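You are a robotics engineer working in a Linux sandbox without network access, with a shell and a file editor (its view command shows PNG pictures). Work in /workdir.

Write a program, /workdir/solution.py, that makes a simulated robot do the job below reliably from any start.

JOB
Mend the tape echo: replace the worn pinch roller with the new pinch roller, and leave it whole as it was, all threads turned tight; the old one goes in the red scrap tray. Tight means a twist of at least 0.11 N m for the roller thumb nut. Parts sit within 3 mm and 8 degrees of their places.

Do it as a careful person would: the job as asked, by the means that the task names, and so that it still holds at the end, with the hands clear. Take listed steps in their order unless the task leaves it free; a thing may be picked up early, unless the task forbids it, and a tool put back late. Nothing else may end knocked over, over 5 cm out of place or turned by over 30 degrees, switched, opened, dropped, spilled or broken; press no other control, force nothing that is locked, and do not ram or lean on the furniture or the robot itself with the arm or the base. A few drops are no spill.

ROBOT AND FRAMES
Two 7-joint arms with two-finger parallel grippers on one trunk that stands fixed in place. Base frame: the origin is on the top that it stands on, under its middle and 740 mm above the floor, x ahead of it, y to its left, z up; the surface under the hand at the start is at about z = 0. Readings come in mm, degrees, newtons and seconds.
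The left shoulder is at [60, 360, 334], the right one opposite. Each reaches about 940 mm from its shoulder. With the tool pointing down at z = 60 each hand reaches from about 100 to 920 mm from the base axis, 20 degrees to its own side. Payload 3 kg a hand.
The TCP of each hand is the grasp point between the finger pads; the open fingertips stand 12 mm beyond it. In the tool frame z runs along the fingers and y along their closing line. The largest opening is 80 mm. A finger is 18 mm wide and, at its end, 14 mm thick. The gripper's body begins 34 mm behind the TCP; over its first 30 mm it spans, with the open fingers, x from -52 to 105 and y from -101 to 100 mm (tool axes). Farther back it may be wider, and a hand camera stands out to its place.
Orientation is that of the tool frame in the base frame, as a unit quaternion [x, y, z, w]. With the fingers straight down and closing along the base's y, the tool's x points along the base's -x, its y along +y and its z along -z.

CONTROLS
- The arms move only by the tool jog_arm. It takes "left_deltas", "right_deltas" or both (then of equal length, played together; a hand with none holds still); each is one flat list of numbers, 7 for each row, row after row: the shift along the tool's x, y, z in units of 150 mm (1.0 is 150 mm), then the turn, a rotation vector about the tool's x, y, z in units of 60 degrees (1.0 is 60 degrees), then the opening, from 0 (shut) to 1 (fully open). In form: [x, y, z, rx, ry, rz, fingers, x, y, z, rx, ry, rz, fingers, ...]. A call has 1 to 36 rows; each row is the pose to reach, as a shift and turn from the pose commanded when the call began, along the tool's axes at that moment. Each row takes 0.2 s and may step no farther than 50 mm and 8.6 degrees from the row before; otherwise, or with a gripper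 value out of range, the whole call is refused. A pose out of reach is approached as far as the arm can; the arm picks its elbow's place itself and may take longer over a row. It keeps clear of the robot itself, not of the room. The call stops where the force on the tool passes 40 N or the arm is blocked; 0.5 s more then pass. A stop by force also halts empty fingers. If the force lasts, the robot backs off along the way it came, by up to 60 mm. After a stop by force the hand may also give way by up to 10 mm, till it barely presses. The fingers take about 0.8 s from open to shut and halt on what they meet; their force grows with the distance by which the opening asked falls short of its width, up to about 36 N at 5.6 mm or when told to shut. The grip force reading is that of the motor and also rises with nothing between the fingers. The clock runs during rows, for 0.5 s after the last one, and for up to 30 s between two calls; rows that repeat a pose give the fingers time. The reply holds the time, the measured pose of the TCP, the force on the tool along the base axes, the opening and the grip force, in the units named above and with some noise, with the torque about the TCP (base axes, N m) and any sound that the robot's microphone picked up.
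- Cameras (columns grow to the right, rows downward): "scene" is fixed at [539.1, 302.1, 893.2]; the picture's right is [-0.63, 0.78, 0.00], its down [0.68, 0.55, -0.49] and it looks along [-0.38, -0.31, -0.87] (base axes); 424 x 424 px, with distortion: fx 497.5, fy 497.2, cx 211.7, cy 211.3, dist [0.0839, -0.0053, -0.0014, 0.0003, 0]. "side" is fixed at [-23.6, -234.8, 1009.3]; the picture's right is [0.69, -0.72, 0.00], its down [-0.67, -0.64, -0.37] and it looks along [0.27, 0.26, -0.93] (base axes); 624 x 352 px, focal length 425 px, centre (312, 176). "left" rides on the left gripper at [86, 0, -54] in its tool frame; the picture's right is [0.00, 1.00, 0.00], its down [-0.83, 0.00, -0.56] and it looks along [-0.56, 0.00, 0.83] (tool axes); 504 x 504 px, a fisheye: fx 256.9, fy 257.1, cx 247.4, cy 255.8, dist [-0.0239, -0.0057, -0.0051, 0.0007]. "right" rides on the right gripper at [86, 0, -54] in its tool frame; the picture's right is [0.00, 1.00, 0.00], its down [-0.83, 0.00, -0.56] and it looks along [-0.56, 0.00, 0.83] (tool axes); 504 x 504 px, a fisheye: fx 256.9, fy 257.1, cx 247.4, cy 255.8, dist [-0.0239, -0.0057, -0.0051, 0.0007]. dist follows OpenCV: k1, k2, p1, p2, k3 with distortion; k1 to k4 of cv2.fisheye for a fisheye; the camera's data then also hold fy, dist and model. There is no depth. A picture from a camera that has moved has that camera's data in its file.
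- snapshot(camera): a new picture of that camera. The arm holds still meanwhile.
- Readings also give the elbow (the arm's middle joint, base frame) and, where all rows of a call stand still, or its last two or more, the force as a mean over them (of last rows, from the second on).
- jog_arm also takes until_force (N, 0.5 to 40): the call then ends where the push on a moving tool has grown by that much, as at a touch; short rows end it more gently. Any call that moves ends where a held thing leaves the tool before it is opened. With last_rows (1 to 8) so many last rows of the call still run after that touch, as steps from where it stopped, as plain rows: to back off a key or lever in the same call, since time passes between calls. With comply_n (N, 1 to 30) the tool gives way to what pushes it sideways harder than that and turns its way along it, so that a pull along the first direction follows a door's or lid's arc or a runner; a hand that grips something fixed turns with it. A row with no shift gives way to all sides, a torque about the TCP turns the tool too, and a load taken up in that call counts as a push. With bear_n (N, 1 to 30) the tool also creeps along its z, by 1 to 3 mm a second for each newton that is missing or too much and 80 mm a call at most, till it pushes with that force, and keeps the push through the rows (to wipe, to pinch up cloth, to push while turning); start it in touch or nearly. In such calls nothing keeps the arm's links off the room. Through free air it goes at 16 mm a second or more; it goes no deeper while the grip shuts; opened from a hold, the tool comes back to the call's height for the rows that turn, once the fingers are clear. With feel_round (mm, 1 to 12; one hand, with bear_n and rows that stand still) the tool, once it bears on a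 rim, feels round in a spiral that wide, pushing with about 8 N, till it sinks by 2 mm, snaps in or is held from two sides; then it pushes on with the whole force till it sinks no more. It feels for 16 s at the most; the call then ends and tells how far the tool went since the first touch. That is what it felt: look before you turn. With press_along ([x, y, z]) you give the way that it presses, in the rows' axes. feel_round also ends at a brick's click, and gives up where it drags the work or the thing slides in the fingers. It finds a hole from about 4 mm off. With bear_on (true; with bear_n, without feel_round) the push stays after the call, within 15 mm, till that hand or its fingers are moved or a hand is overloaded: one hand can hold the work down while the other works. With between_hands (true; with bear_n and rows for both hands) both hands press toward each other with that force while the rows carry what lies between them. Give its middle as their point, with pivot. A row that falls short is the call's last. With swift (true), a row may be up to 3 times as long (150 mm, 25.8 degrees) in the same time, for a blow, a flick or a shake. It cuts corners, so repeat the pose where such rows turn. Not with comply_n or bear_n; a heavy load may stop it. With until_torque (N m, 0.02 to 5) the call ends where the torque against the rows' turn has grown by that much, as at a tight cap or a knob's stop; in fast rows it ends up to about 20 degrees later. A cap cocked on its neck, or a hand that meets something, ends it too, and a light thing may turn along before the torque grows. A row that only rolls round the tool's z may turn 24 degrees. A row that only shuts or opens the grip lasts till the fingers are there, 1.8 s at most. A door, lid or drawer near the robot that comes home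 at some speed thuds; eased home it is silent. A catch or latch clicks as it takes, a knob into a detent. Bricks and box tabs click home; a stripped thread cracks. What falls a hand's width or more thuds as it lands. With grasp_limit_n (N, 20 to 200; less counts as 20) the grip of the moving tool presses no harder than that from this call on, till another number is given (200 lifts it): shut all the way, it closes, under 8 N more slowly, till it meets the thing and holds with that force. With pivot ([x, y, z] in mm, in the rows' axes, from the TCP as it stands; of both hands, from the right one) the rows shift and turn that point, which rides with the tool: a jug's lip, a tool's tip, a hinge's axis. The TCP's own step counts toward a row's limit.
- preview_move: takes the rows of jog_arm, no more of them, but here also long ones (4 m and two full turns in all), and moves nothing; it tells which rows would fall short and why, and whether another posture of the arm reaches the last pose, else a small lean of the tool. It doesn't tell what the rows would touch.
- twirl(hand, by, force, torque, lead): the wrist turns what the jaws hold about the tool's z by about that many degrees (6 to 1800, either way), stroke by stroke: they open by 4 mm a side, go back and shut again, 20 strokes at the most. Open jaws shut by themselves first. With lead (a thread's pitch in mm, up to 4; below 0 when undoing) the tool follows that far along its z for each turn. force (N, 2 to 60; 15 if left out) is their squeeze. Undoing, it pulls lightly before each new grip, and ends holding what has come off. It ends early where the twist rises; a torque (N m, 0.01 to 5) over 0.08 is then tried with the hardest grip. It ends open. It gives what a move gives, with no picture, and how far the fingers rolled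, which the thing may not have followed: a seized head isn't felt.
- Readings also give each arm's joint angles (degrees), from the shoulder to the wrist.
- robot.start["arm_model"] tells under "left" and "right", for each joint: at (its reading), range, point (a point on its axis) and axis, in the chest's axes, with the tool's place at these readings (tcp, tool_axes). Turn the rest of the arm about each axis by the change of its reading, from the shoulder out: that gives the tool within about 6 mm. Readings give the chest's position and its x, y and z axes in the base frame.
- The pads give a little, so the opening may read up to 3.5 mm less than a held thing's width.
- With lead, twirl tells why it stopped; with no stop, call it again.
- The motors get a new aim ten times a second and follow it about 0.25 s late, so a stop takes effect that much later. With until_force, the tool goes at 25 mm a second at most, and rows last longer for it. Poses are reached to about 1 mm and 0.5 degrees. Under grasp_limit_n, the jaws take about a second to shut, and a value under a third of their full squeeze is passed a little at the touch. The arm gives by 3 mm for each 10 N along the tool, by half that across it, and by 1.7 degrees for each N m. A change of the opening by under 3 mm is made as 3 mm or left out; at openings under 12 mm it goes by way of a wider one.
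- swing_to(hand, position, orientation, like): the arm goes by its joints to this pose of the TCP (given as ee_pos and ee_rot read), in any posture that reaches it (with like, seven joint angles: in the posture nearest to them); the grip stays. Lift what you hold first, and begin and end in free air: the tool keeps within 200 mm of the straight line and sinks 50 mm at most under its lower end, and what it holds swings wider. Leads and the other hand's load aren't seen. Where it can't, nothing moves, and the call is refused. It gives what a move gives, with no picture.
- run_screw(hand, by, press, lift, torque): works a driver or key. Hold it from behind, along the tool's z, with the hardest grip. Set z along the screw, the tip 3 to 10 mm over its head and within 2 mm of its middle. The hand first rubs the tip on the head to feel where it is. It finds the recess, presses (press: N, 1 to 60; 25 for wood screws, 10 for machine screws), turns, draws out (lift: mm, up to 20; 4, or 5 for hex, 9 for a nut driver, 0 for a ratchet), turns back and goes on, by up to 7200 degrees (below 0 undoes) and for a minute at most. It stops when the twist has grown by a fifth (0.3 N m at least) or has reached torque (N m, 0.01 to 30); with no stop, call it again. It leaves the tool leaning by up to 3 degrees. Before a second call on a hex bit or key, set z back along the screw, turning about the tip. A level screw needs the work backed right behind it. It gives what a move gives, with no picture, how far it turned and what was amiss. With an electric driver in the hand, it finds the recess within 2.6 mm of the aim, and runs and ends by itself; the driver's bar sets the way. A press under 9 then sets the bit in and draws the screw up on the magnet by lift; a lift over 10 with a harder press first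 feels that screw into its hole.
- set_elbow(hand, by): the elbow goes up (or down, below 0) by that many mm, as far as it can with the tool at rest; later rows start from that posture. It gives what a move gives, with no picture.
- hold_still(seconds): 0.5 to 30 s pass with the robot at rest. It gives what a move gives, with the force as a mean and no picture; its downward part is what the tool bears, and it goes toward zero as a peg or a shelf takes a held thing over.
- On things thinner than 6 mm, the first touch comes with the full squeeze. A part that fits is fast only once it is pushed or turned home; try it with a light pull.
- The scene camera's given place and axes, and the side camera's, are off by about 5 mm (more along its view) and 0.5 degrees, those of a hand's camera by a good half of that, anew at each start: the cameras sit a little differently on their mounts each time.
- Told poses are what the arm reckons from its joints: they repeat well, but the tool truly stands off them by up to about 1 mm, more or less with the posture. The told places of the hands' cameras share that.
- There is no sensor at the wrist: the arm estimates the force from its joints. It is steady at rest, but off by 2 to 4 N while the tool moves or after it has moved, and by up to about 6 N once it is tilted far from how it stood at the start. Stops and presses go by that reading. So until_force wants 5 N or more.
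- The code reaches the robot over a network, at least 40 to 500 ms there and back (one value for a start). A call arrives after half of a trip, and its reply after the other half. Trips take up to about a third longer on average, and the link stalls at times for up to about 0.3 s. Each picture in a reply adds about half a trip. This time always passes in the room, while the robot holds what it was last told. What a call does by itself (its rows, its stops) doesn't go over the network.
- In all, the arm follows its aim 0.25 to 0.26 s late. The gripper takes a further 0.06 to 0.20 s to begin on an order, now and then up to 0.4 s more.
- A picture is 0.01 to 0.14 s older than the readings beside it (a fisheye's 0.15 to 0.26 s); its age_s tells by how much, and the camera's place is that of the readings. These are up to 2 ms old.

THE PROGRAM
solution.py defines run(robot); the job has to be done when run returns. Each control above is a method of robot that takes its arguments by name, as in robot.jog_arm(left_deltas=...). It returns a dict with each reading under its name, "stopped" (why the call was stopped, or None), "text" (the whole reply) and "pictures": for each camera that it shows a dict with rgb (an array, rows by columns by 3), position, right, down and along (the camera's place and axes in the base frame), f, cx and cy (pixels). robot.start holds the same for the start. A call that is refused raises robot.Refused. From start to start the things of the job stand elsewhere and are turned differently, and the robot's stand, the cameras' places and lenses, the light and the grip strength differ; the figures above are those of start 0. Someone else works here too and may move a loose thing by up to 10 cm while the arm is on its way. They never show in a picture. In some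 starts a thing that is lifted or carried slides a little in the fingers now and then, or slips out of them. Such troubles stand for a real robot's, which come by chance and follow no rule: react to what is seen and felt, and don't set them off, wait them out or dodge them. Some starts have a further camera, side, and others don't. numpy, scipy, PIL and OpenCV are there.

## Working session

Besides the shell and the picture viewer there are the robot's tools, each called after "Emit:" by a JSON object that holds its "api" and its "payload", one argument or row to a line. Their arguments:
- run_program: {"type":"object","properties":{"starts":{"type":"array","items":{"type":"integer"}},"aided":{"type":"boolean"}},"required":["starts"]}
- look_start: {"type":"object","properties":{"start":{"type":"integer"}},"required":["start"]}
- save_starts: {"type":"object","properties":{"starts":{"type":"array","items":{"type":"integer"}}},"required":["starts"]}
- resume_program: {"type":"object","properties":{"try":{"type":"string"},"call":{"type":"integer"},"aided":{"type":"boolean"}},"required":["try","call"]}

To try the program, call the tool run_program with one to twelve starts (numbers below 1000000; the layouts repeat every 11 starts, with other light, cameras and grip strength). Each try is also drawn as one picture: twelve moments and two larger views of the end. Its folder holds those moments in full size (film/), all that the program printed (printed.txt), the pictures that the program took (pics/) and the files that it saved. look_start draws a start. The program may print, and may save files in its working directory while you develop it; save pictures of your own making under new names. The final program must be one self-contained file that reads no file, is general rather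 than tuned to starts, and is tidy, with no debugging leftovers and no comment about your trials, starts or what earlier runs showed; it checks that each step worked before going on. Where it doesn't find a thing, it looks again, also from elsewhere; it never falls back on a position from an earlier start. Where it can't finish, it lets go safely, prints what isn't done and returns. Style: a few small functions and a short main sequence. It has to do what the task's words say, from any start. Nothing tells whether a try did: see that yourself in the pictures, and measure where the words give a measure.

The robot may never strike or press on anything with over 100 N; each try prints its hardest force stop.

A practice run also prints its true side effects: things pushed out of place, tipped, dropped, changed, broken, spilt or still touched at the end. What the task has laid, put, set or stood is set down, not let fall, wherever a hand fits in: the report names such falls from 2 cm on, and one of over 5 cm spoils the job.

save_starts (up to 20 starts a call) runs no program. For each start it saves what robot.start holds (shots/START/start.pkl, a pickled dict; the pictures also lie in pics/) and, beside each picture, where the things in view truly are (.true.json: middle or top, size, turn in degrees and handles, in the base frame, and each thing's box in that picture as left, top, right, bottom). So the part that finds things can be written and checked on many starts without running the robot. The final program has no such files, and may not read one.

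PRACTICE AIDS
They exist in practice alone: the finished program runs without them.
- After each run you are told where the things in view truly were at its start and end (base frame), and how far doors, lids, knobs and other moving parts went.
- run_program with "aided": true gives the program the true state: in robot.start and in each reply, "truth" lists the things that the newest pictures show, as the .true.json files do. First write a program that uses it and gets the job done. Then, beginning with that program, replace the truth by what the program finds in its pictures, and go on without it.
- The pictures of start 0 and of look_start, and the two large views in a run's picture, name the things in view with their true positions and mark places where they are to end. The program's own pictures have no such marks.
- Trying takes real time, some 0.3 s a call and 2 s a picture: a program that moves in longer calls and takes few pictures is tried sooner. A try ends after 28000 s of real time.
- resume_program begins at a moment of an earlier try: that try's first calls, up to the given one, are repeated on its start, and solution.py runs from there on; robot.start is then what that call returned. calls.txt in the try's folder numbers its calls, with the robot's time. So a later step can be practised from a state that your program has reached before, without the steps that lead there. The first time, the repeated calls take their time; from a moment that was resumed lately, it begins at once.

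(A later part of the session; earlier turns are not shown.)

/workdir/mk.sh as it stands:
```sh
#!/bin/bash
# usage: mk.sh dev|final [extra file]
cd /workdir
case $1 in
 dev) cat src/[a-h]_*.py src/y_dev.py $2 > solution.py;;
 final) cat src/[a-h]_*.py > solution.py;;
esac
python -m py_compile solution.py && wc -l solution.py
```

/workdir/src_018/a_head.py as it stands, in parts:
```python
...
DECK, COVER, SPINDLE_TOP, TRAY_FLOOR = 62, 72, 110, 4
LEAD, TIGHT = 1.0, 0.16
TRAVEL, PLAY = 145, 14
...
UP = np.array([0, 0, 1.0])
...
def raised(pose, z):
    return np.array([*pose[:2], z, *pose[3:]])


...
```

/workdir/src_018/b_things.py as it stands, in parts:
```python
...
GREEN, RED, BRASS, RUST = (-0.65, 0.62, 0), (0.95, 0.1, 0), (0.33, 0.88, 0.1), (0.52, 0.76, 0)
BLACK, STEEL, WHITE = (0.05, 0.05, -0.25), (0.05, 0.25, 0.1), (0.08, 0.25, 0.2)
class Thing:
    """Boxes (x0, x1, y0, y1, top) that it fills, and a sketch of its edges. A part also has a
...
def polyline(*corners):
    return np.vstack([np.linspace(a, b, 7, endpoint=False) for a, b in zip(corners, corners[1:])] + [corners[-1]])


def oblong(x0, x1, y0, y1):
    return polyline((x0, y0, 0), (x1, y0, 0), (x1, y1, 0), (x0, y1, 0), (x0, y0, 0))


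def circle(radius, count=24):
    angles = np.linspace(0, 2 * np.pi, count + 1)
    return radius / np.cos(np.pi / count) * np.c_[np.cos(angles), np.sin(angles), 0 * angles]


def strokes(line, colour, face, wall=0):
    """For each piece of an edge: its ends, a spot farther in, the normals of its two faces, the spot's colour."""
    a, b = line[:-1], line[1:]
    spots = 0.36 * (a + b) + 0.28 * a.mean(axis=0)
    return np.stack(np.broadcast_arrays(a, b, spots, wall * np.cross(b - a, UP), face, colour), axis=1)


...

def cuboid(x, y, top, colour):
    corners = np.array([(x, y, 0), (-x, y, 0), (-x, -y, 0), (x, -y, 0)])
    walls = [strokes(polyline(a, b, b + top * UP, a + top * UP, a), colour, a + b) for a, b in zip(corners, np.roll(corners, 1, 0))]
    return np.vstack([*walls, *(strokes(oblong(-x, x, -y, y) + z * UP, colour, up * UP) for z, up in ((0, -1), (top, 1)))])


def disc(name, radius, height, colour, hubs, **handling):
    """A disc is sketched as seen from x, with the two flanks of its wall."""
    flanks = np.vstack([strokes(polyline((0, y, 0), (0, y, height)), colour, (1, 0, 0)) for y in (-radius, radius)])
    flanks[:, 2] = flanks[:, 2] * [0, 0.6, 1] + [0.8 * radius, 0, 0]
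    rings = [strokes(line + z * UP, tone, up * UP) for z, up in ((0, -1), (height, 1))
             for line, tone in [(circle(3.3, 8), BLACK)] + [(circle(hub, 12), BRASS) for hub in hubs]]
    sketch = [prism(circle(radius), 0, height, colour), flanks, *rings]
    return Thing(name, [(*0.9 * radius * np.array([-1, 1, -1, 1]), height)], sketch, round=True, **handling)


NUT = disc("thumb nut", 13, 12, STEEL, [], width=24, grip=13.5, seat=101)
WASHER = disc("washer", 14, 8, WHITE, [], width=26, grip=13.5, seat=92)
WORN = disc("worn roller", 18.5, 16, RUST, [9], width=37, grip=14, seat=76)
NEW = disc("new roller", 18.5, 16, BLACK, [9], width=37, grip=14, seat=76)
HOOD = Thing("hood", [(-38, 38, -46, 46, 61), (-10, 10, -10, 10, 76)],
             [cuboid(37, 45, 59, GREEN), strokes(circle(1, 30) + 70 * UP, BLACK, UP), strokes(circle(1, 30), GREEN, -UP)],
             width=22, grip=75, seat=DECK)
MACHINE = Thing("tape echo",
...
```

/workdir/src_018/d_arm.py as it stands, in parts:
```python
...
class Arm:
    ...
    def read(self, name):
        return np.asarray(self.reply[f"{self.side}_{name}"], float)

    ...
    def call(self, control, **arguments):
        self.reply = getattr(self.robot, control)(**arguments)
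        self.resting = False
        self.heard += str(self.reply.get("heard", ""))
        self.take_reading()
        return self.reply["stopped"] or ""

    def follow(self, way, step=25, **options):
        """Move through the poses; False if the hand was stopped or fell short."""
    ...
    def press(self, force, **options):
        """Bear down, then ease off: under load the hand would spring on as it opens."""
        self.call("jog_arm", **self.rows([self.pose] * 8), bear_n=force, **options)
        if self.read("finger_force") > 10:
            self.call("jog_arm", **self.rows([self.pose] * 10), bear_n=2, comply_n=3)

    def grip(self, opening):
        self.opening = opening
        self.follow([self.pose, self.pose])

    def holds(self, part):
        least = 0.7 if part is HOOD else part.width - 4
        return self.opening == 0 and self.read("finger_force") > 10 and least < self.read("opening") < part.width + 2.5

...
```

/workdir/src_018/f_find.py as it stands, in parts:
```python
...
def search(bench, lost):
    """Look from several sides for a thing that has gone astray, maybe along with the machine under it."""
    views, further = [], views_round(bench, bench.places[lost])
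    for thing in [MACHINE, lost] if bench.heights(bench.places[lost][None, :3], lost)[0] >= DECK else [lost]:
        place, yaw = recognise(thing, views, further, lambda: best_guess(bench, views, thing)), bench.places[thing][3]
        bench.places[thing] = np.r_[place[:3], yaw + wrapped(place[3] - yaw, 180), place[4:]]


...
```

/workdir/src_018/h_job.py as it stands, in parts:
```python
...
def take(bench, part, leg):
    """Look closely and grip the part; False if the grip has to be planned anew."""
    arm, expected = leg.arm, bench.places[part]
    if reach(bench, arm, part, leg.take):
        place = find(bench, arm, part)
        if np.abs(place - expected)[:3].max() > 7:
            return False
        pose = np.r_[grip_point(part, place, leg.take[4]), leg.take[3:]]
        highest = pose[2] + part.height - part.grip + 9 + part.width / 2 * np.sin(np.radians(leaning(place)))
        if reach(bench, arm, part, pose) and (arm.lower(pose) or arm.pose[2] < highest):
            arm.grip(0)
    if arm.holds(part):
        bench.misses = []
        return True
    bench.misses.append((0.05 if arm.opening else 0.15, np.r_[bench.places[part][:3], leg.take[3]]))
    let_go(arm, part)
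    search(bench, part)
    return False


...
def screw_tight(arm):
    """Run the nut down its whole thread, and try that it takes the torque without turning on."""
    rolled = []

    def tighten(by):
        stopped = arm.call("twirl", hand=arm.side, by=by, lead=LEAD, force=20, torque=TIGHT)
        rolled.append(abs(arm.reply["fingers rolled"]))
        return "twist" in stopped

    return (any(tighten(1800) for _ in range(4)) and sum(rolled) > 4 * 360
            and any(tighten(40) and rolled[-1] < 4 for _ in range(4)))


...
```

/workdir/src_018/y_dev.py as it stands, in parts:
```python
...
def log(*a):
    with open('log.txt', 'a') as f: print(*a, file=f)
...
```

```bash
cd /workdir && python - <<'E'
def sub(f,a,b):
    s=open(f).read(); assert s.count(a)==1,(f,a,s.count(a)); open(f,'w').write(s.replace(a,b))
s=open('src/b_things.py').read()
a=s.index('def cuboid('); b=s.index('def disc(')
s=s[:a]+'''def hood_sketch(x, y, top):
    """The knob shows no clear edges: only the colour in their middles tells the roof from the open foot."""
    corners = np.array([(x, y, 0), (-x, y, 0), (-x, -y, 0), (x, -y, 0)])
    walls = [strokes(polyline(a, b, b + top * UP, a + top * UP, a), GREEN, a + b) for a, b in zip(corners, np.roll(corners, 1, 0))]
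    foot, roof = (strokes(oblong(-x, x, -y, y) + z * UP, GREEN, up * UP) for z, up in ((0, -1), (top, 1)))
    knob = strokes(circle(10.5, 30) + 75 * UP, BLACK, UP)
    foot[:, 2], knob[:, 1], knob[:, 2] = 0, knob[:, 0], 70 * UP
    return [*walls, foot, roof, knob]


'''+s[b:]
open('src/b_things.py','w').write(s)
sub('src/b_things.py','''HOOD = Thing("hood", [(-38, 38, -46, 46, 61), (-10, 10, -10, 10, 76)],
             [cuboid(37, 45, 59, GREEN), strokes(circle(1, 30) + 70 * UP, BLACK, UP), strokes(circle(1, 30), GREEN, -UP)],
             width=22, grip=75, seat=DECK)''','''HOOD = Thing("hood", [(-38, 38, -46, 46, 61), (-10, 10, -10, 10, 76)], hood_sketch(37, 45, 59), width=22, grip=75, seat=DECK)''')
sub('src/h_job.py','''    """Run the nut down its whole thread, and try that it takes the torque without turning on."""
    rolled = []

    def tighten(by):
        stopped = arm.call("twirl", hand=arm.side, by=by, lead=LEAD, force=20, torque=TIGHT)
        rolled.append(abs(arm.reply["fingers rolled"]))
''','''    """Run the nut down its whole thread, and try that it takes the torque without turning on.
    Between the turns the hand rises again, so that the fingertips stay off the washer."""
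    rolled = []

    def tighten(by):
        stopped = arm.call("twirl", hand=arm.side, by=by, lead=LEAD, force=20, torque=TIGHT)
        rolled.append(abs(arm.reply["fingers rolled"]))
        arm.grip(NUT.width + PLAY)
        arm.follow([raised(arm.pose, max(arm.pose[2], NUT.seat + NUT.grip + 3))])
''')
E
grep "passed its limit" runs/01[2-9]_*/log.txt | sed -E 's/^runs.([^/]*).log.txt:([0-9]+) t[0-9]+ ([^ ]+) .*limit at ([0-9]+) N.*/\4 \1 \2 \3/' | sort -n -r | head -32; sed -n '226,242p' runs/019_start96/log.txt | cut -c1-300
```

```text
99 019_start103 198 deliver>put>screw_tight>tighten
81 016_start77 516 put>put>set_down>lower
74 012_start34 163 put>slide_on>press
65 012_start39 256 put>snap_on>press
61 012_start39 248 put>snap_on>press
56 012_start45 165 put>set_down>lower
54 016_start78 357 take>lower
54 012_start39 162 put>slide_on>press
48 015_start61 198 put>snap_on>press
45 016_start78 598 take>lower
45 016_start78 331 take>lower
45 016_start78 172 take>lower
43 016_start78 491 take>lower
42 016_start74 236 take>reach>lower
40 019_start96 154 deliver>put>slide_on>press
40 017_start92 220 take>lower
40 017_start92 108 take>lower
40 017_start89 463 take>lower
40 017_start89 417 take>lower
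40 016_start78 732 take>lower
40 016_start78 305 take>lower
40 016_start78 252 take>lower
40 015_start58 190 put>screw_tight>tighten
40 015_start58 189 put>slide_on>set_down>lower
40 013_start50 176 put>slide_on>set_down>lower
40 013_start49 174 take>grip
40 013_start47 241 put>slide_on>set_down>lower
40 012_start45 84 put>set_down>lower
40 012_start39 507 put>snap_on>press
40 012_start39 330 put>snap_on>press
40 012_start39 269 put>snap_on>lower
40 012_start39 255 put>snap_on>lower
149 snap left put>aimed>find>find ('find', 'tape echo', array([224.4, -30.4,   0. , -16.8,   0. ,   0. ]), array([224.4, -30.4,   0. , -16.8,   0. ,   0. ]))
      M tape echo 1 views 845 score 0.74 [224.4 -31.2   0.  -16.9   0.    0. ] err [-0.6 -1.5  0.   0.1] tilt 0 0.2s
150 t472 deliver>put>travel jog_a l {'left_deltas': 1} [224.9 -30.  137.9] y-4.0 p-0.1 op 26.4 g 33.0 F [-0.2, 0.3, 0.5] q [ -9   3  75 152  -6  27  68]  
151 t474 deliver>put>travel jog_a l {'left_deltas': 2} [224.  -31.4 137.9] y-4.0 p-0.1 op 26.4 g 32.7 F [0.2, 0.4, 0.8] q [ -9   4  75 152  -7  27  68]  
      T washer [224.0, -30.0, 127.0] yaw -106.0 tilt 0 [123.0, 131.0]
152 t477 put>slide_on>set_down>lower jog_a l {'left_deltas': 17, 'until_force': 6} [224.9 -31.  114.3] y-4.4 p-0.1 op 26.4 g 32.9 F [1.7, 0.2, -1.7] q [  2  12  61 151 -24  26  80]  stopped in row 12 (left hand): the force on the tool changed by as much as was asked; the commanded pose now lies on t
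      T washer [224.0, -30.0, 104.0] yaw -106.0 tilt 0 [100.0, 108.0]
153 t478 put>slide_on>set_down>lower jog_a l {'left_deltas': 7, 'until_force': 6} [224.9 -30.9 114. ] y-4.4 p-0.1 op 26.4 g 33.6 F [1.4, 0.2, -1.5] q [  2  12  61 151 -24  25  80]  stopped in row 2 (left hand): the force on the tool changed by as much as was asked; the commanded pose now lies on the
154 t480 deliver>put>slide_on>press jog_a l {'left_deltas': 8, 'bear_n': 8, 'feel_round': 4} [224.6 -30.6 106.7] y-4.4 p-0.1 op 26.4 g 33.0 F [1.2, 0.4, -2.4] q [  4  13  58 151 -27  25  82]  stopped in row 7 (left hand): the force on the tool passed its limit at 40 N (the readings are from after th
      T washer [224.0, -30.0, 96.0] yaw -106.0 tilt 0 [92.0, 100.0]
155 t483 deliver>put>slide_on>press jog_a l {'left_deltas': 10, 'bear_n': 2, 'comply_n': 3} [224.7 -30.8 106.5] y-4.4 p-0.1 op 26.4 g 32.8 F [0.3, 2.3, 1.8] q [  5  13  58 151 -27  25  82]  
156 t485 deliver>let_go>grip jog_a l {'left_deltas': 2} [224.9 -30.7 105.1] y-4.4 p-0.1 op 40.2 g 0.1 F [0.9, 0.5, -2.0] q [  5  13  57 151 -28  25  82]  
157 t487 deliver>let_go jog_a l {'left_deltas': 3} [224.9 -30.5 127.6] y-4.4 p-0.1 op 40.2 g 0.0 F [0.5, -3.9, -1.6] q [ -4   7  68 152 -16  26  74]  
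158 t488 deliver>let_go>lift_elbow set_e l {'by': 300} [224.8 -30.5 127.5] y-4.4 p-0.1 op 40.2 g 0.0 F [0.4, -3.6, -1.7] q [ -3   8  68 152 -16  26  74]  
159 snap left deliver>find>find ('find', 'washer', array([224.7, -30.8,  92. , -16.8,   0. ,   0. ]), array([224.4, -31.2,   0. , -16.9,   0. ,   0. ]))
      M washer 1 views 169 score 0.96 [224.9 -30.9  92.  -16.8   0.    0. ] err [ 0.9 -0.9  0.   0. ] tilt 0 0.1s
160 preview {'left_deltas': 15} ok
```

```bash
cd /workdir && grep -h -B3 "feel_round" runs/012_start34/log.txt runs/012_start39/log.txt | grep -v "^   " | cut -c1-270; echo; for f in runs/0[01]*/log.txt; do grep -B3 "feel_round" $f | grep -v "^   \|^--" | awk -v f=$f '{print substr(f,6,14), $0}' ; done | python -c "
import sys,re
prev=None
for l in sys.stdin:
    m=re.search(r' t(\d+) .*?\} \[\s*(\S+)\s+(\S+)\s+(\S+?)\s*\].* op (\S+)',l)
    if not m: continue
    if 'feel_round' in l and prev:
        F=re.search(r'limit at (\d+)',l); b=re.search(r\"bear_n': (\d+)\",l)
        print(l[:14],'op',m[5],'bear',b[1],'z',prev[4],'->',m[4],'dxy %.1f %.1f'%(float(m[2])-float(prev[2]),float(m[3])-float(prev[3])),'dt',int(m[1])-int(prev[1]),'F!'+F[1] if F else '')
    prev=m
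"
```

```text
145 t376 put>slide_on>travel>lower jog_a r {'right_deltas': 1, 'until_force': 12} [241.8 -44.6 135.7] y40.3 p-0.1 op 37.2 g 38.0 F [-0.2, 1.0, -0.3] q [ 15 -10  49 162  19  26   7]  
146 t385 put>slide_on>press jog_a r {'right_deltas': 8, 'bear_n': 8, 'feel_round': 4} [242.3 -45.4  89.8] y40.0 p0.2 op 37.2 g 37.8 F [-2.7, 2.9, -0.9] q [  9   4  48 162 -12  15  28] {'the right tool went since the first touch': [0.3, -0.9, -0.2]} stopped in row 8 (rig
--
162 t401 put>slide_on>travel>lower jog_a r {'right_deltas': 1, 'until_force': 12} [241.7 -44.8 135.5] y28.1 p-0.1 op 26.8 g 38.2 F [-0.2, 0.1, -0.4] q [ 10 -12  56 162  22  26  16]  
163 t410 put>slide_on>press jog_a r {'right_deltas': 8, 'bear_n': 8, 'feel_round': 4} [243.1 -44.6 104.7] y27.5 p-0.3 op 26.8 g 38.1 F [-0.6, 0.8, 0.5] q [ -1  -1  62 162   4  19  30] {'the right tool went since the first touch': [0.8, -0.2, -1.0]} stopped in row 8 (rig
--
185 t433 put>slide_on>travel>lower jog_a r {'right_deltas': 1, 'until_force': 12} [241.4 -45.2 135.1] y28.0 p0.1 op 26.4 g 37.9 F [1.1, 0.9, 0.3] q [ 13 -11  51 162  20  26  18]  
186 t439 put>slide_on>press jog_a r {'right_deltas': 8, 'bear_n': 8, 'feel_round': 4} [242.  -45.5 105.8] y28.1 p0.3 op 26.4 g 38.5 F [-0.5, 0.6, 2.2] q [  6  -2  55 163   5  18  28] {'the right tool went since the first touch': [0.6, -0.8, -0.2]} stopped in row 8 (righ
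--
202 t455 put>slide_on>travel>lower jog_a r {'right_deltas': 1, 'until_force': 12} [242.1 -44.8 135.9] y19.7 p0.0 op 25.2 g 37.7 F [1.0, -0.6, 0.6] q [  9 -12  56 162  22  26  25]  
203 t462 put>slide_on>press jog_a r {'right_deltas': 8, 'bear_n': 8, 'feel_round': 4} [242.1 -44.9 119.8] y19.6 p-0.2 op 25.2 g 38.0 F [-0.2, 0.3, 1.9] q [  5  -7  58 162  16  22  29] {'the right tool went since the first touch': [0.1, 0.0, -0.6]} stopped in row 8 (righ
--
144 t410 put>slide_on>travel>lower jog_a l {'left_deltas': 1, 'until_force': 12} [180.4 -47.3 136.3] y-39.9 p0.1 op 36.9 g 37.3 F [-0.4, 1.5, 1.5] q [ 12   3  61 152  -6  27  38]  
145 t420 put>slide_on>press jog_a l {'left_deltas': 8, 'bear_n': 8, 'feel_round': 4} [180.8 -46.2  89.9] y-39.7 p0.2 op 36.9 g 36.9 F [0.8, 0.6, 1.2] q [ 22  14  46 150 -29  22  55] {'the left tool went since the first touch': [0.0, 0.8, -0.1]} stopped in row 8 (left ha
--
161 t440 put>slide_on>travel>lower jog_a l {'left_deltas': 1, 'until_force': 12} [181.  -47.1 135.5] y-24.2 p-0.0 op 26.0 g 37.1 F [0.2, 1.4, 0.5] q [ 13   3  60 152  -5  27  53]  
162 t446 put>slide_on>press jog_a l {'left_deltas': 8, 'bear_n': 8, 'feel_round': 4} [182.1 -46.5 104.5] y-24.4 p0.1 op 25.2 g 37.4 F [0.4, 0.6, 0.5] q [ 19  11  50 151 -22  23  65] {'the left tool went since the first touch': [0.8, 0.3, -0.4]} stopped in row 8 (left ha
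--
184 t473 put>slide_on>travel>lower jog_a l {'left_deltas': 1, 'until_force': 12} [180.8 -47.  135.6] y-24.2 p0.2 op 25.2 g 36.3 F [0.3, 1.6, 0.2] q [ 12   3  60 152  -6  27  53]  
185 t482 put>slide_on>press jog_a l {'left_deltas': 8, 'bear_n': 8, 'feel_round': 4} [180.5 -46.1 105.3] y-23.9 p0.2 op 25.2 g 36.3 F [0.4, 1.1, 1.1] q [ 19  11  51 151 -22  23  66] {'the left tool went since the first touch': [-0.3, 0.8, -0.1]} stopped in row 8 (left h
--
201 t500 put>slide_on>travel>lower jog_a l {'left_deltas': 1, 'until_force': 12} [180.9 -46.9 135.4] y-11.9 p0.1 op 25.0 g 37.2 F [1.0, -0.1, 0.4] q [ 13   3  60 152  -5  26  65]  
202 t508 put>slide_on>press jog_a l {'left_deltas': 8, 'bear_n': 8, 'feel_round': 4} [181.2 -46.6 119.4] y-13.3 p0.1 op 24.7 g 36.5 F [-0.8, -1.3, 1.1] q [ 16   7  55 152 -15  25  71] {'the left tool went since the first touch': [-0.1, 0.1, -0.3]} stopped in row 8 (left

010_start22/lo op 37.4 bear 8 z 126.8 -> 89.9 dxy -1.2 0.4 dt 8 
010_start22/lo op 25.3 bear 8 z 126.9 -> 105.5 dxy -0.6 0.6 dt 3 
010_start22/lo op 25.0 bear 8 z 126.3 -> 119.7 dxy -0.8 -0.3 dt 6 
010_start22/lo op 21.4 bear 8 z 144.2 -> 138. dxy -1.1 -2.9 dt 18 
010_start23/lo op 37.0 bear 8 z 127.3 -> 90. dxy 0.4 -0.2 dt 8 
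010_start23/lo op 25.2 bear 8 z 126.3 -> 106.3 dxy 1.2 -0.5 dt 7 
010_start23/lo op 23.3 bear 8 z 126.5 -> 120.5 dxy 0.9 -0.6 dt 5 
010_start23/lo op 21.1 bear 8 z 144.6 -> 137.8 dxy 1.9 0.0 dt 17 
010_start24/lo op 37.0 bear 8 z 127.2 -> 89.4 dxy 0.2 0.7 dt 9 
010_start24/lo op 25.3 bear 8 z 125.2 -> 104.6 dxy -0.2 -0.9 dt 7 
010_start24/lo op 23.4 bear 8 z 130.7 -> 123.7 dxy 0.3 0.7 dt 5 
010_start24/lo op 21.2 bear 8 z 144.7 -> 135.9 dxy -0.5 -0.2 dt 10 
010_start26/lo op 37.1 bear 8 z 126.8 -> 89.7 dxy 0.2 -1.0 dt 7 
010_start26/lo op 25.2 bear 8 z 126.5 -> 105. dxy -0.2 0.7 dt 6 
010_start26/lo op 23.4 bear 8 z 126.4 -> 113.2 dxy 0.3 -1.3 dt 7 
010_start27/lo op 36.4 bear 8 z 127.3 -> 89. dxy 0.1 0.5 dt 4 
010_start27/lo op 25.2 bear 8 z 126.5 -> 105.7 dxy 1.2 0.2 dt 3 
010_start27/lo op 23.5 bear 8 z 126.5 -> 120. dxy 0.1 0.4 dt 12 
010_start27/lo op 21.1 bear 8 z 144.7 -> 136.8 dxy 0.7 0.9 dt 17 
010_start28/lo op 37.4 bear 8 z 126.7 -> 89.9 dxy 0.1 1.0 dt 6 
010_start28/lo op 25.2 bear 8 z 126.7 -> 105.1 dxy 0.3 0.7 dt 8 
010_start28/lo op 23.7 bear 8 z 126.8 -> 120.3 dxy -0.2 0.0 dt 8 
010_start28/lo op 21.5 bear 8 z 144.9 -> 137.3 dxy 2.1 -0.3 dt 18 
010_start30/lo op 36.8 bear 8 z 127.4 -> 89.7 dxy -1.1 0.8 dt 9 
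010_start30/lo op 25.2 bear 8 z 126.4 -> 105.1 dxy -0.8 -0.3 dt 5 
010_start30/lo op 23.4 bear 8 z 126.8 -> 120.8 dxy 0.3 0.2 dt 6 
010_start30/lo op 21.0 bear 8 z 145.5 -> 137.2 dxy -0.6 -0.5 dt 18 
010_start31/lo op 36.3 bear 8 z 127.2 -> 89.6 dxy -0.5 0.8 dt 8 
010_start31/lo op 24.9 bear 8 z 127.8 -> 106.5 dxy -1.2 0.3 dt 7 
010_start31/lo op 23.4 bear 8 z 126.5 -> 120.7 dxy -0.2 0.4 dt 5 
010_start31/lo op 21.0 bear 8 z 144.8 -> 139.1 dxy -2.5 2.6 dt 7 
010_start31/lo op 21.3 bear 8 z 145.2 -> 138.1 dxy 2.0 1.2 dt 18 
010_start32/lo op 37.2 bear 8 z 126.9 -> 89.6 dxy -0.5 0.5 dt 8 
010_start32/lo op 25.1 bear 8 z 126.7 -> 105.2 dxy -0.6 -0.6 dt 3 
010_start32/lo op 23.3 bear 8 z 126.9 -> 120.2 dxy -0.5 0.3 dt 6 
010_start32/lo op 20.9 bear 8 z 144.5 -> 138.9 dxy -1.3 3.3 dt 7 
012_start34/lo op 37.2 bear 8 z 135.7 -> 89.8 dxy 0.5 -0.8 dt 9 
012_start34/lo op 26.8 bear 8 z 135.5 -> 104.7 dxy 1.4 0.2 dt 9 F!74
012_start34/lo op 26.4 bear 8 z 135.1 -> 105.8 dxy 0.6 -0.3 dt 6 
012_start34/lo op 25.2 bear 8 z 135.9 -> 119.8 dxy 0.0 -0.1 dt 7 
012_start35/lo op 36.7 bear 8 z 135.7 -> 90. dxy 0.5 0.6 dt 9 
012_start35/lo op 26.7 bear 8 z 135.9 -> 104.7 dxy 0.6 1.6 dt 8 
012_start35/lo op 23.5 bear 8 z 135.2 -> 121.4 dxy 0.1 0.1 dt 4 
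012_start36/lo op 37.0 bear 8 z 135.6 -> 89.9 dxy 0.4 0.9 dt 5 
012_start36/lo op 26.8 bear 8 z 135.1 -> 104.8 dxy 0.6 0.9 dt 8 
012_start36/lo op 23.3 bear 8 z 135.9 -> 119.9 dxy 0.5 0.2 dt 11 
012_start37/lo op 37.1 bear 8 z 136.2 -> 89.8 dxy 0.7 -0.6 dt 9 
012_start37/lo op 26.9 bear 8 z 135.7 -> 105.2 dxy -0.2 -1.0 dt 7 
012_start37/lo op 23.4 bear 8 z 135.4 -> 121.1 dxy -3.8 -2.1 dt 11 
012_start38/lo op 36.5 bear 8 z 135.4 -> 90.2 dxy -0.2 1.1 dt 8 
012_start38/lo op 25.2 bear 8 z 135.5 -> 106.5 dxy 0.9 0.4 dt 5 
012_start38/lo op 24.9 bear 8 z 135.5 -> 120.8 dxy 0.0 -0.5 dt 6 
012_start39/lo op 36.9 bear 8 z 136.3 -> 89.9 dxy 0.4 1.1 dt 10 
012_start39/lo op 25.2 bear 8 z 135.5 -> 104.5 dxy 1.1 0.6 dt 6 F!54
012_start39/lo op 25.2 bear 8 z 135.6 -> 105.3 dxy -0.3 0.9 dt 9 
012_start39/lo op 24.7 bear 8 z 135.4 -> 119.4 dxy 0.3 0.3 dt 8 
012_start40/lo op 37.0 bear 8 z 136.6 -> 89.8 dxy -0.6 0.0 dt 9 
012_start40/lo op 25.2 bear 8 z 135.8 -> 105.4 dxy -0.7 0.6 dt 8 
012_start40/lo op 23.5 bear 8 z 136.2 -> 119.6 dxy 1.7 -0.3 dt 19 
012_start41/lo op 36.9 bear 8 z 136.2 -> 90. dxy -1.7 0.1 dt 6 
012_start41/lo op 25.3 bear 8 z 136. -> 104.8 dxy -1.3 1.1 dt 8 
012_start41/lo op 23.5 bear 8 z 135.5 -> 120.7 dxy -0.1 0.2 dt 8 
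012_start42/lo op 36.7 bear 8 z 136.7 -> 89.7 dxy 0.2 1.2 dt 10 
012_start42/lo op 25.1 bear 8 z 135.5 -> 105. dxy 1.2 1.3 dt 9 
012_start42/lo op 24.3 bear 8 z 135.5 -> 119.9 dxy 0.3 0.5 dt 7 
012_start44/lo op 37.2 bear 8 z 136.1 -> 90.4 dxy 0.5 1.3 dt 6 
012_start44/lo op 25.2 bear 8 z 135.8 -> 105.3 dxy -1.6 1.4 dt 8 
012_start44/lo op 25.0 bear 8 z 135.4 -> 119.7 dxy -0.5 0.2 dt 6 
012_start45/lo op 37.2 bear 8 z 135.4 -> 88.8 dxy 0.1 -1.1 dt 10 
012_start45/lo op 36.9 bear 8 z 135.3 -> 90.1 dxy 1.0 0.0 dt 9 
012_start45/lo op 27.0 bear 8 z 135.2 -> 105.4 dxy 0.4 -0.3 dt 5 
012_start45/lo op 23.6 bear 8 z 135.5 -> 120.2 dxy -2.8 -1.7 dt 12 
013_start47/lo op 23.4 bear 8 z 122.7 -> 119.9 dxy -2.5 1.3 dt 7 
013_start51/lo op 25.2 bear 8 z 122.5 -> 105.6 dxy 0.6 0.7 dt 4 
013_start54/lo op 35.7 bear 8 z 133.7 -> 131.6 dxy 1.5 0.3 dt 17 
013_start54/lo op 33.6 bear 8 z 133.8 -> 105.9 dxy -6.5 -4.0 dt 7 
015_start61/lo op 37.2 bear 8 z 124.4 -> 90.3 dxy 2.8 -1.5 dt 7 
015_start63/lo op 37.2 bear 8 z 123.1 -> 90.1 dxy 1.5 1.1 dt 6 
017_start84/lo op 36.8 bear 8 z 122.9 -> 89.5 dxy 1.0 0.6 dt 6 
019_start100/l op 36.3 bear 8 z 122.8 -> 90.2 dxy 1.1 -0.2 dt 6 
019_start103/l op 37.2 bear 8 z 113.9 -> 89.7 dxy 0.5 -0.7 dt 8 
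019_start96/lo op 26.4 bear 8 z 114. -> 106.7 dxy -0.3 0.3 dt 2 F!40
```

```bash
cd /workdir && python - <<'E'
import glob,re
for f in sorted(glob.glob('runs/01[2-9]_*/log.txt')):
    on=False; s=''
    for l in open(f):
        if ' LEG ' in l:
            on='washer seat' in l
            if on: s+=' ||'
        m=re.search(r' t(\d+) (\S+) .*?\} \[\s*(\S+)\s+(\S+)\s+(\S+?)\s*\].* op (\S+)',l)
        if on and m:
            F=re.search(r'limit at (\d+)',l)
            if 'take>grip' in m[2]: s+=' grip %s op %s'%(m[5],m[6])
            elif 'slide_on' in m[2] and 'travel' not in m[2]: s+=' %s%s%s'%('P' if 'feel_round' in l else '',m[5],' F%s!!'%F[1] if F else '')
    if s: print(f[5:19],s[:150])
E
```

```text
013_start46/lo  || grip 85.4 op 26.9 106.1 106.1
013_start47/lo  || grip 85.5 op 26.9 105.3 105.3
013_start49/lo  || grip 86.4 op 25.0 122.5 114. || grip 85.1 op 25.3 105. 105.
013_start50/lo  || grip 85.7 op 25.3 115.4 113.6 || grip 85.9 op 25.3 106.4 F40!!
013_start51/lo  || grip 85.6 op 25.2 122.1 121.9 || grip 85.6 op 25.2 122.6 122.5 P105.6 107.2
013_start52/lo  || grip 85.3 op 26.8 105.1 105.1
013_start53/lo  || grip 86.1 op 25.2 106. 106.
013_start55/lo  || grip 85.7 op 25.3 105.6 105.5
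013_start56/lo  || grip 85.5 op 26.9 105.4 105.4
013_start57/lo  || grip 85.7 op 27.0 105.5 105.6
015_start58/lo  || grip 85.6 op 26.6 105.6 105.6
015_start59/lo  || grip 85.5 op 26.4 122.1 119.6 || grip 85.2 op 26.0 105.2 105.1
015_start61/lo  || grip 85.3 op 25.2 105.3 105.3
015_start62/lo  || grip 85.3 op 25.2 121.7 121.5 || grip 85.1 op 25.2 121.1 105.2
015_start63/lo  || grip 85.5 op 26.6 121.4 121.3 || grip 85.3 op 26.2 120.7 113.1
015_start65/lo  || grip 85.6 op 26.3 119.4 113.4
015_start66/lo  || grip 85.5 op 25.4 105.5 105.5
015_start68/lo  || grip 86.2 op 25.8 106.2 106.2
015_start69/lo  || grip 86.2 op 26.2 106.2 106.2
016_start75/lo  || grip 85.3 op 26.8 120.9 105.2
016_start77/lo  || grip 85.9 op 26.2 106.3 106.3
017_start84/lo  || grip 86.2 op 25.2 || grip 80.8 op 27.0 || grip 81.1 op 31.2 || grip 82.1 op 25.2 109.7 106.2
017_start89/lo  || grip 85.5 op 25.4 120.8 105.2
017_start91/lo  || grip 85.4 op 26.8 || grip 81.2 op 26.8 || grip 80.8 op 25.1 || grip 85.4 op 26.8 121.7 121.6 || grip 85.4 op 26.8 121.3 121.4 || grip 85.1 op 26.8
019_start100/l  || grip 85.5 op 25.1 122.1 113.1
019_start102/l  || grip 86.2 op 26.9 106.1 106.1
019_start103/l  || grip 85.4 op 26.5 105.1 105.1
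019_start105/l  || grip 85.1 op 25.2 107.9 107.9
019_start96/lo  || grip 86.1 op 26.4 114.3 114. P106.7 F40!! 106.5
```

```bash
cd /workdir && python - <<'E'
import glob,re
for f in sorted(glob.glob('runs/01[2-9]_*/log.txt')):
    s=''
    for l in open(f):
        m=re.search(r' t(\d+) (\S+) .*?\} \[\s*(\S+)\s+(\S+)\s+(\S+?)\s*\] y(\S+) p(\S+) op (\S+).* F \[(.*?)\]',l)
        if m and 'snap_on' in m[2] and 'travel' not in m[2]:
            F=re.search(r'limit at (\d+)',l); b=re.search(r"bear_n': (\d+)",l)
            if b or F or 'snap' in l.split(m[9])[-1] or 'stopped' in l: s+=' %s%s%s%s'%('B%s:'%b[1] if b else '',m[5],'*' if "'heard': 'snap" in l or 'snap' in l.split(' q [')[-1] else '',' F%s!!'%F[1] if F else '')
    if s: print(f[5:18],s[:220])
E
grep -B6 -A2 "^198 t" runs/015_start61/log.txt | cut -c1-260
```

```text
012_start34/l  138.2 138.1 B30:136.6*
012_start35/l  138.4 B30:137.*
012_start36/l  140.7 140.6 B30:139.*
012_start37/l  138.4 B30:136.9*
012_start38/l  138.7 138.7 B30:136.9*
012_start39/l  138.4 138.4 B30:133.9* 142.4 141.9 B30:137.5 F61!! 141.7 139.7 B30:138. 138.6 F40!! B30:136. F65!! 139.1 139.4 B30:137.6 141.8 139.6 B30:138.3 141.2 139.6 F40!! B30:138.8 143. 142.2 B30:139.6 141.1 140.8 B30:139.4 140.3
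012_start41/l  138.6 138.6 B30:135.5*
012_start42/l  137.8 B30:136.1*
012_start44/l  138.4 B30:136.8*
012_start45/l  141.6* 141.6 B30:140.1
013_start46/l  137.9 137.9 B30:136.3* B2:136.3
013_start47/l  138.9 138.8 B30:137.6* B2:137.6
013_start49/l  138.2 138.3 B30:136.4* B2:136.4
013_start50/l  138.2 138.2 B30:135.2* B2:135.2
013_start51/l  138.3 138.2 B30:137.* B2:137.
013_start52/l  138.7 138.6 B30:137.3* B2:137.3
013_start53/l  138.8 138.9 B30:136.7* B2:136.7
013_start55/l  139.3 139.2 B30:137.9* B2:137.9
013_start56/l  137.4 137.5 B30:135.* B2:135.
013_start57/l  138.5 138.5 B30:135.8* B2:135.7
015_start58/l  138.5 138.5 B30:136.9* B2:136.9
015_start59/l  138.6 138.5 B30:136.2* B2:136.2
015_start61/l  138.8 138.7 B30:136.6* F48!! B2:136.6
015_start62/l  143.6 143.6 B30:141.6 B2:141. 142.6 142.2 B30:141.8 B2:141.8 141.3 141.2 B30:137. B2:136.9 138.4 138.4 B30:136.6* B2:136.6
015_start63/l  137.7 137.7 B30:134.9* B2:135.9
015_start65/l  138.6 138.5 B30:136.9* B2:136.9
015_start66/l  139.8 139.5 B30:137.9* B2:137.9
015_start68/l  139.3 139.2 B30:135.1* B2:135.1
015_start69/l  144. 143.7 B30:143.4 B2:144.2 142.8 142.6 B30:140.2 B2:139.6 141.6 141.5 B30:140.1 B2:140.2 137.8 137.8 B30:135.9* B2:135.9
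016_start75/l  142.6 141.1 B30:135.6* B2:135.6
016_start77/l  143.7 143.4 B30:137.1* B2:137.1
017_start84/l  138.2 138.2 B30:136.8* B2:136.8
017_start91/l  138.3 138.2 B30:136.5* B2:136.5
019_start100/  138.8 138.8 B30:137.3* B2:137.3
019_start102/  138.5 138.5 B30:136.7* B2:136.7
019_start103/  144.2 144.1 B30:143.7 B2:143.9 144. 143.7 B30:142.4 B2:142.2 142.7 142.6 B30:142.4 B2:142.5 138.5 138.6 B30:137.1* B2:137.1
019_start105/  138.5 138.5 B30:133.7* B2:135.1
019_start96/l  139.9 139.8 B30:135.1* B2:137.2
195 t674 put>snap_on>set_down>lower jog_a l {'left_deltas': 22, 'until_force': 6} [187.2 -46.9 147.8] y168.5 p0.2 op 21.0 g 45.0 F [-0.9, 0.7, -2.6] q [ -20   13   89  151  -25   32 -101]  
      T hood [186.0, -47.0, 111.0] yaw -99.0 tilt 0 [72.0, 150.0]
196 t676 put>snap_on>set_down>lower jog_a l {'left_deltas': 8, 'until_force': 6} [187.3 -48.6 138.8] y168.2 p-0.1 op 21.0 g 45.3 F [1.0, 0.2, -0.9] q [ -12   13   81  150  -26   30 -101]  stopped in row 6 (left hand): the force on the tool changed by as much a
      T hood [186.0, -48.0, 102.0] yaw -100.0 tilt 0 [63.0, 141.0]
197 t677 put>snap_on>set_down>lower jog_a l {'left_deltas': 5, 'until_force': 6} [187.3 -48.3 138.7] y168.2 p-0.0 op 21.0 g 45.1 F [0.9, 0.1, 0.4] q [ -13   13   81  150  -25   30 -101]  stopped in row 3 (left hand): the force on the tool changed by as much as
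      T hood [186.0, -48.0, 102.0] yaw -100.0 tilt 0 [63.0, 140.0]
198 t679 put>snap_on>press jog_a l {'left_deltas': 8, 'bear_n': 30, 'comply_n': 3} [188.  -47.9 136.6] y168.2 p0.0 op 21.0 g 45.5 F [-0.5, 1.5, 1.7] q [ -11   12   80  150  -25   30 -101] {'heard': 'snap'} stopped in row 3 (left hand): the force on the tool pa
      T hood [187.0, -48.0, 101.0] yaw -100.0 tilt 0 [62.0, 139.0]
199 t681 put>snap_on>press jog_a l {'left_deltas': 10, 'bear_n': 2, 'comply_n': 3} [188.  -47.9 136.6] y168.2 p0.2 op 21.0 g 44.8 F [-1.0, 2.8, 4.4] q [ -11   13   80  150  -25   30 -101]  
```

```bash
cd /workdir && python - <<'E'
def sub(f,a,b):
    s=open(f).read(); assert s.count(a)==1,(f,a,s.count(a)); open(f,'w').write(s.replace(a,b))
sub('src/b_things.py','width=26, grip=13.5, seat=92','width=26, grip=14, seat=92')
sub('src/h_job.py','''        if arm.holds(part):
            arm.press(30, comply_n=3)
''','''        for force in 15, 30:
            if arm.holds(part) and "snap" not in arm.heard:
                arm.press(force, comply_n=3)
''')
E
export OMP_NUM_THREADS=1; python tmp/index.py; python tmp/cases.py | head -1; (cd tmp; python e8.py); nohup python tmp/e6.py 3 hood > tmp/hood3.txt 2>&1 &
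sleep 470; grep -c ok tmp/hood3.txt
```

```text
3815
421 168 Counter({('hood', 4): 80, ('hood', 3): 13, ('worn roller', 4): 8, ('thumb nut', 4): 7, ('hood', 5): 7, ('washer', 1): 7, ('washer', 4): 7, ('thumb nut', 3): 7, ('new roller', 3): 7, ('hood', 2): 6, ('new roller', 4): 5, ('washer', 3): 5, ('new roller', 2): 2, ('thumb nut', 2): 2, ('thumb nut', 1): 2, ('hood', 1): 1, ('worn roller', 3): 1, ('hood', 6): 1})
93 find: min/med score 0.7736746387393078 1.041128021123037 err rms [0.6  0.49 0.46] max [1.3  1.34 1.41]
0.8518848861997446 [2.58 6.49 2.9 ]
Still running in the background as job /tmp/bash_jobs.1000/826baf445d40 (pid 13666).
```

```bash
cd /workdir; while pgrep -f e6.py >/dev/null; do sleep 5; done; grep -c ok tmp/hood3.txt; grep "XX\| 98 " tmp/hood3.txt; grep ok tmp/hood3.txt | awk '{for(i=1;i<=NF;i++) if($i=="ok") print $(i+1)}' | sort -n | head -5 | tr '\n' ' '
```

```text
47
 64 75 hood   t 90 z 46 d317 | 3: XX 0.43 l  0 e334 25s
117 81 hood   t153 z 39 d191 | 3: XX 0.44 l  0 e256 22s
158 91 hood   t 90 z 46 d333 | 3: XX 0.38 l  0 e309 22s
162 93 hood   t150 z 40 d120 | 3: XX 0.65 l142 e 18 22s
165 98 hood   t  0 z102 d  1 | 3: ok 1.00 l  0 e  2 22s
167 98 hood   t  5 z103 d 16 | 3: ok 1.09 l  6 e  2 21s
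0.75 0.85 0.88 0.89 0.90 
```

```bash
cd /workdir && ./mk.sh dev tmp/drops.py
```

```text
1003 solution.py
```

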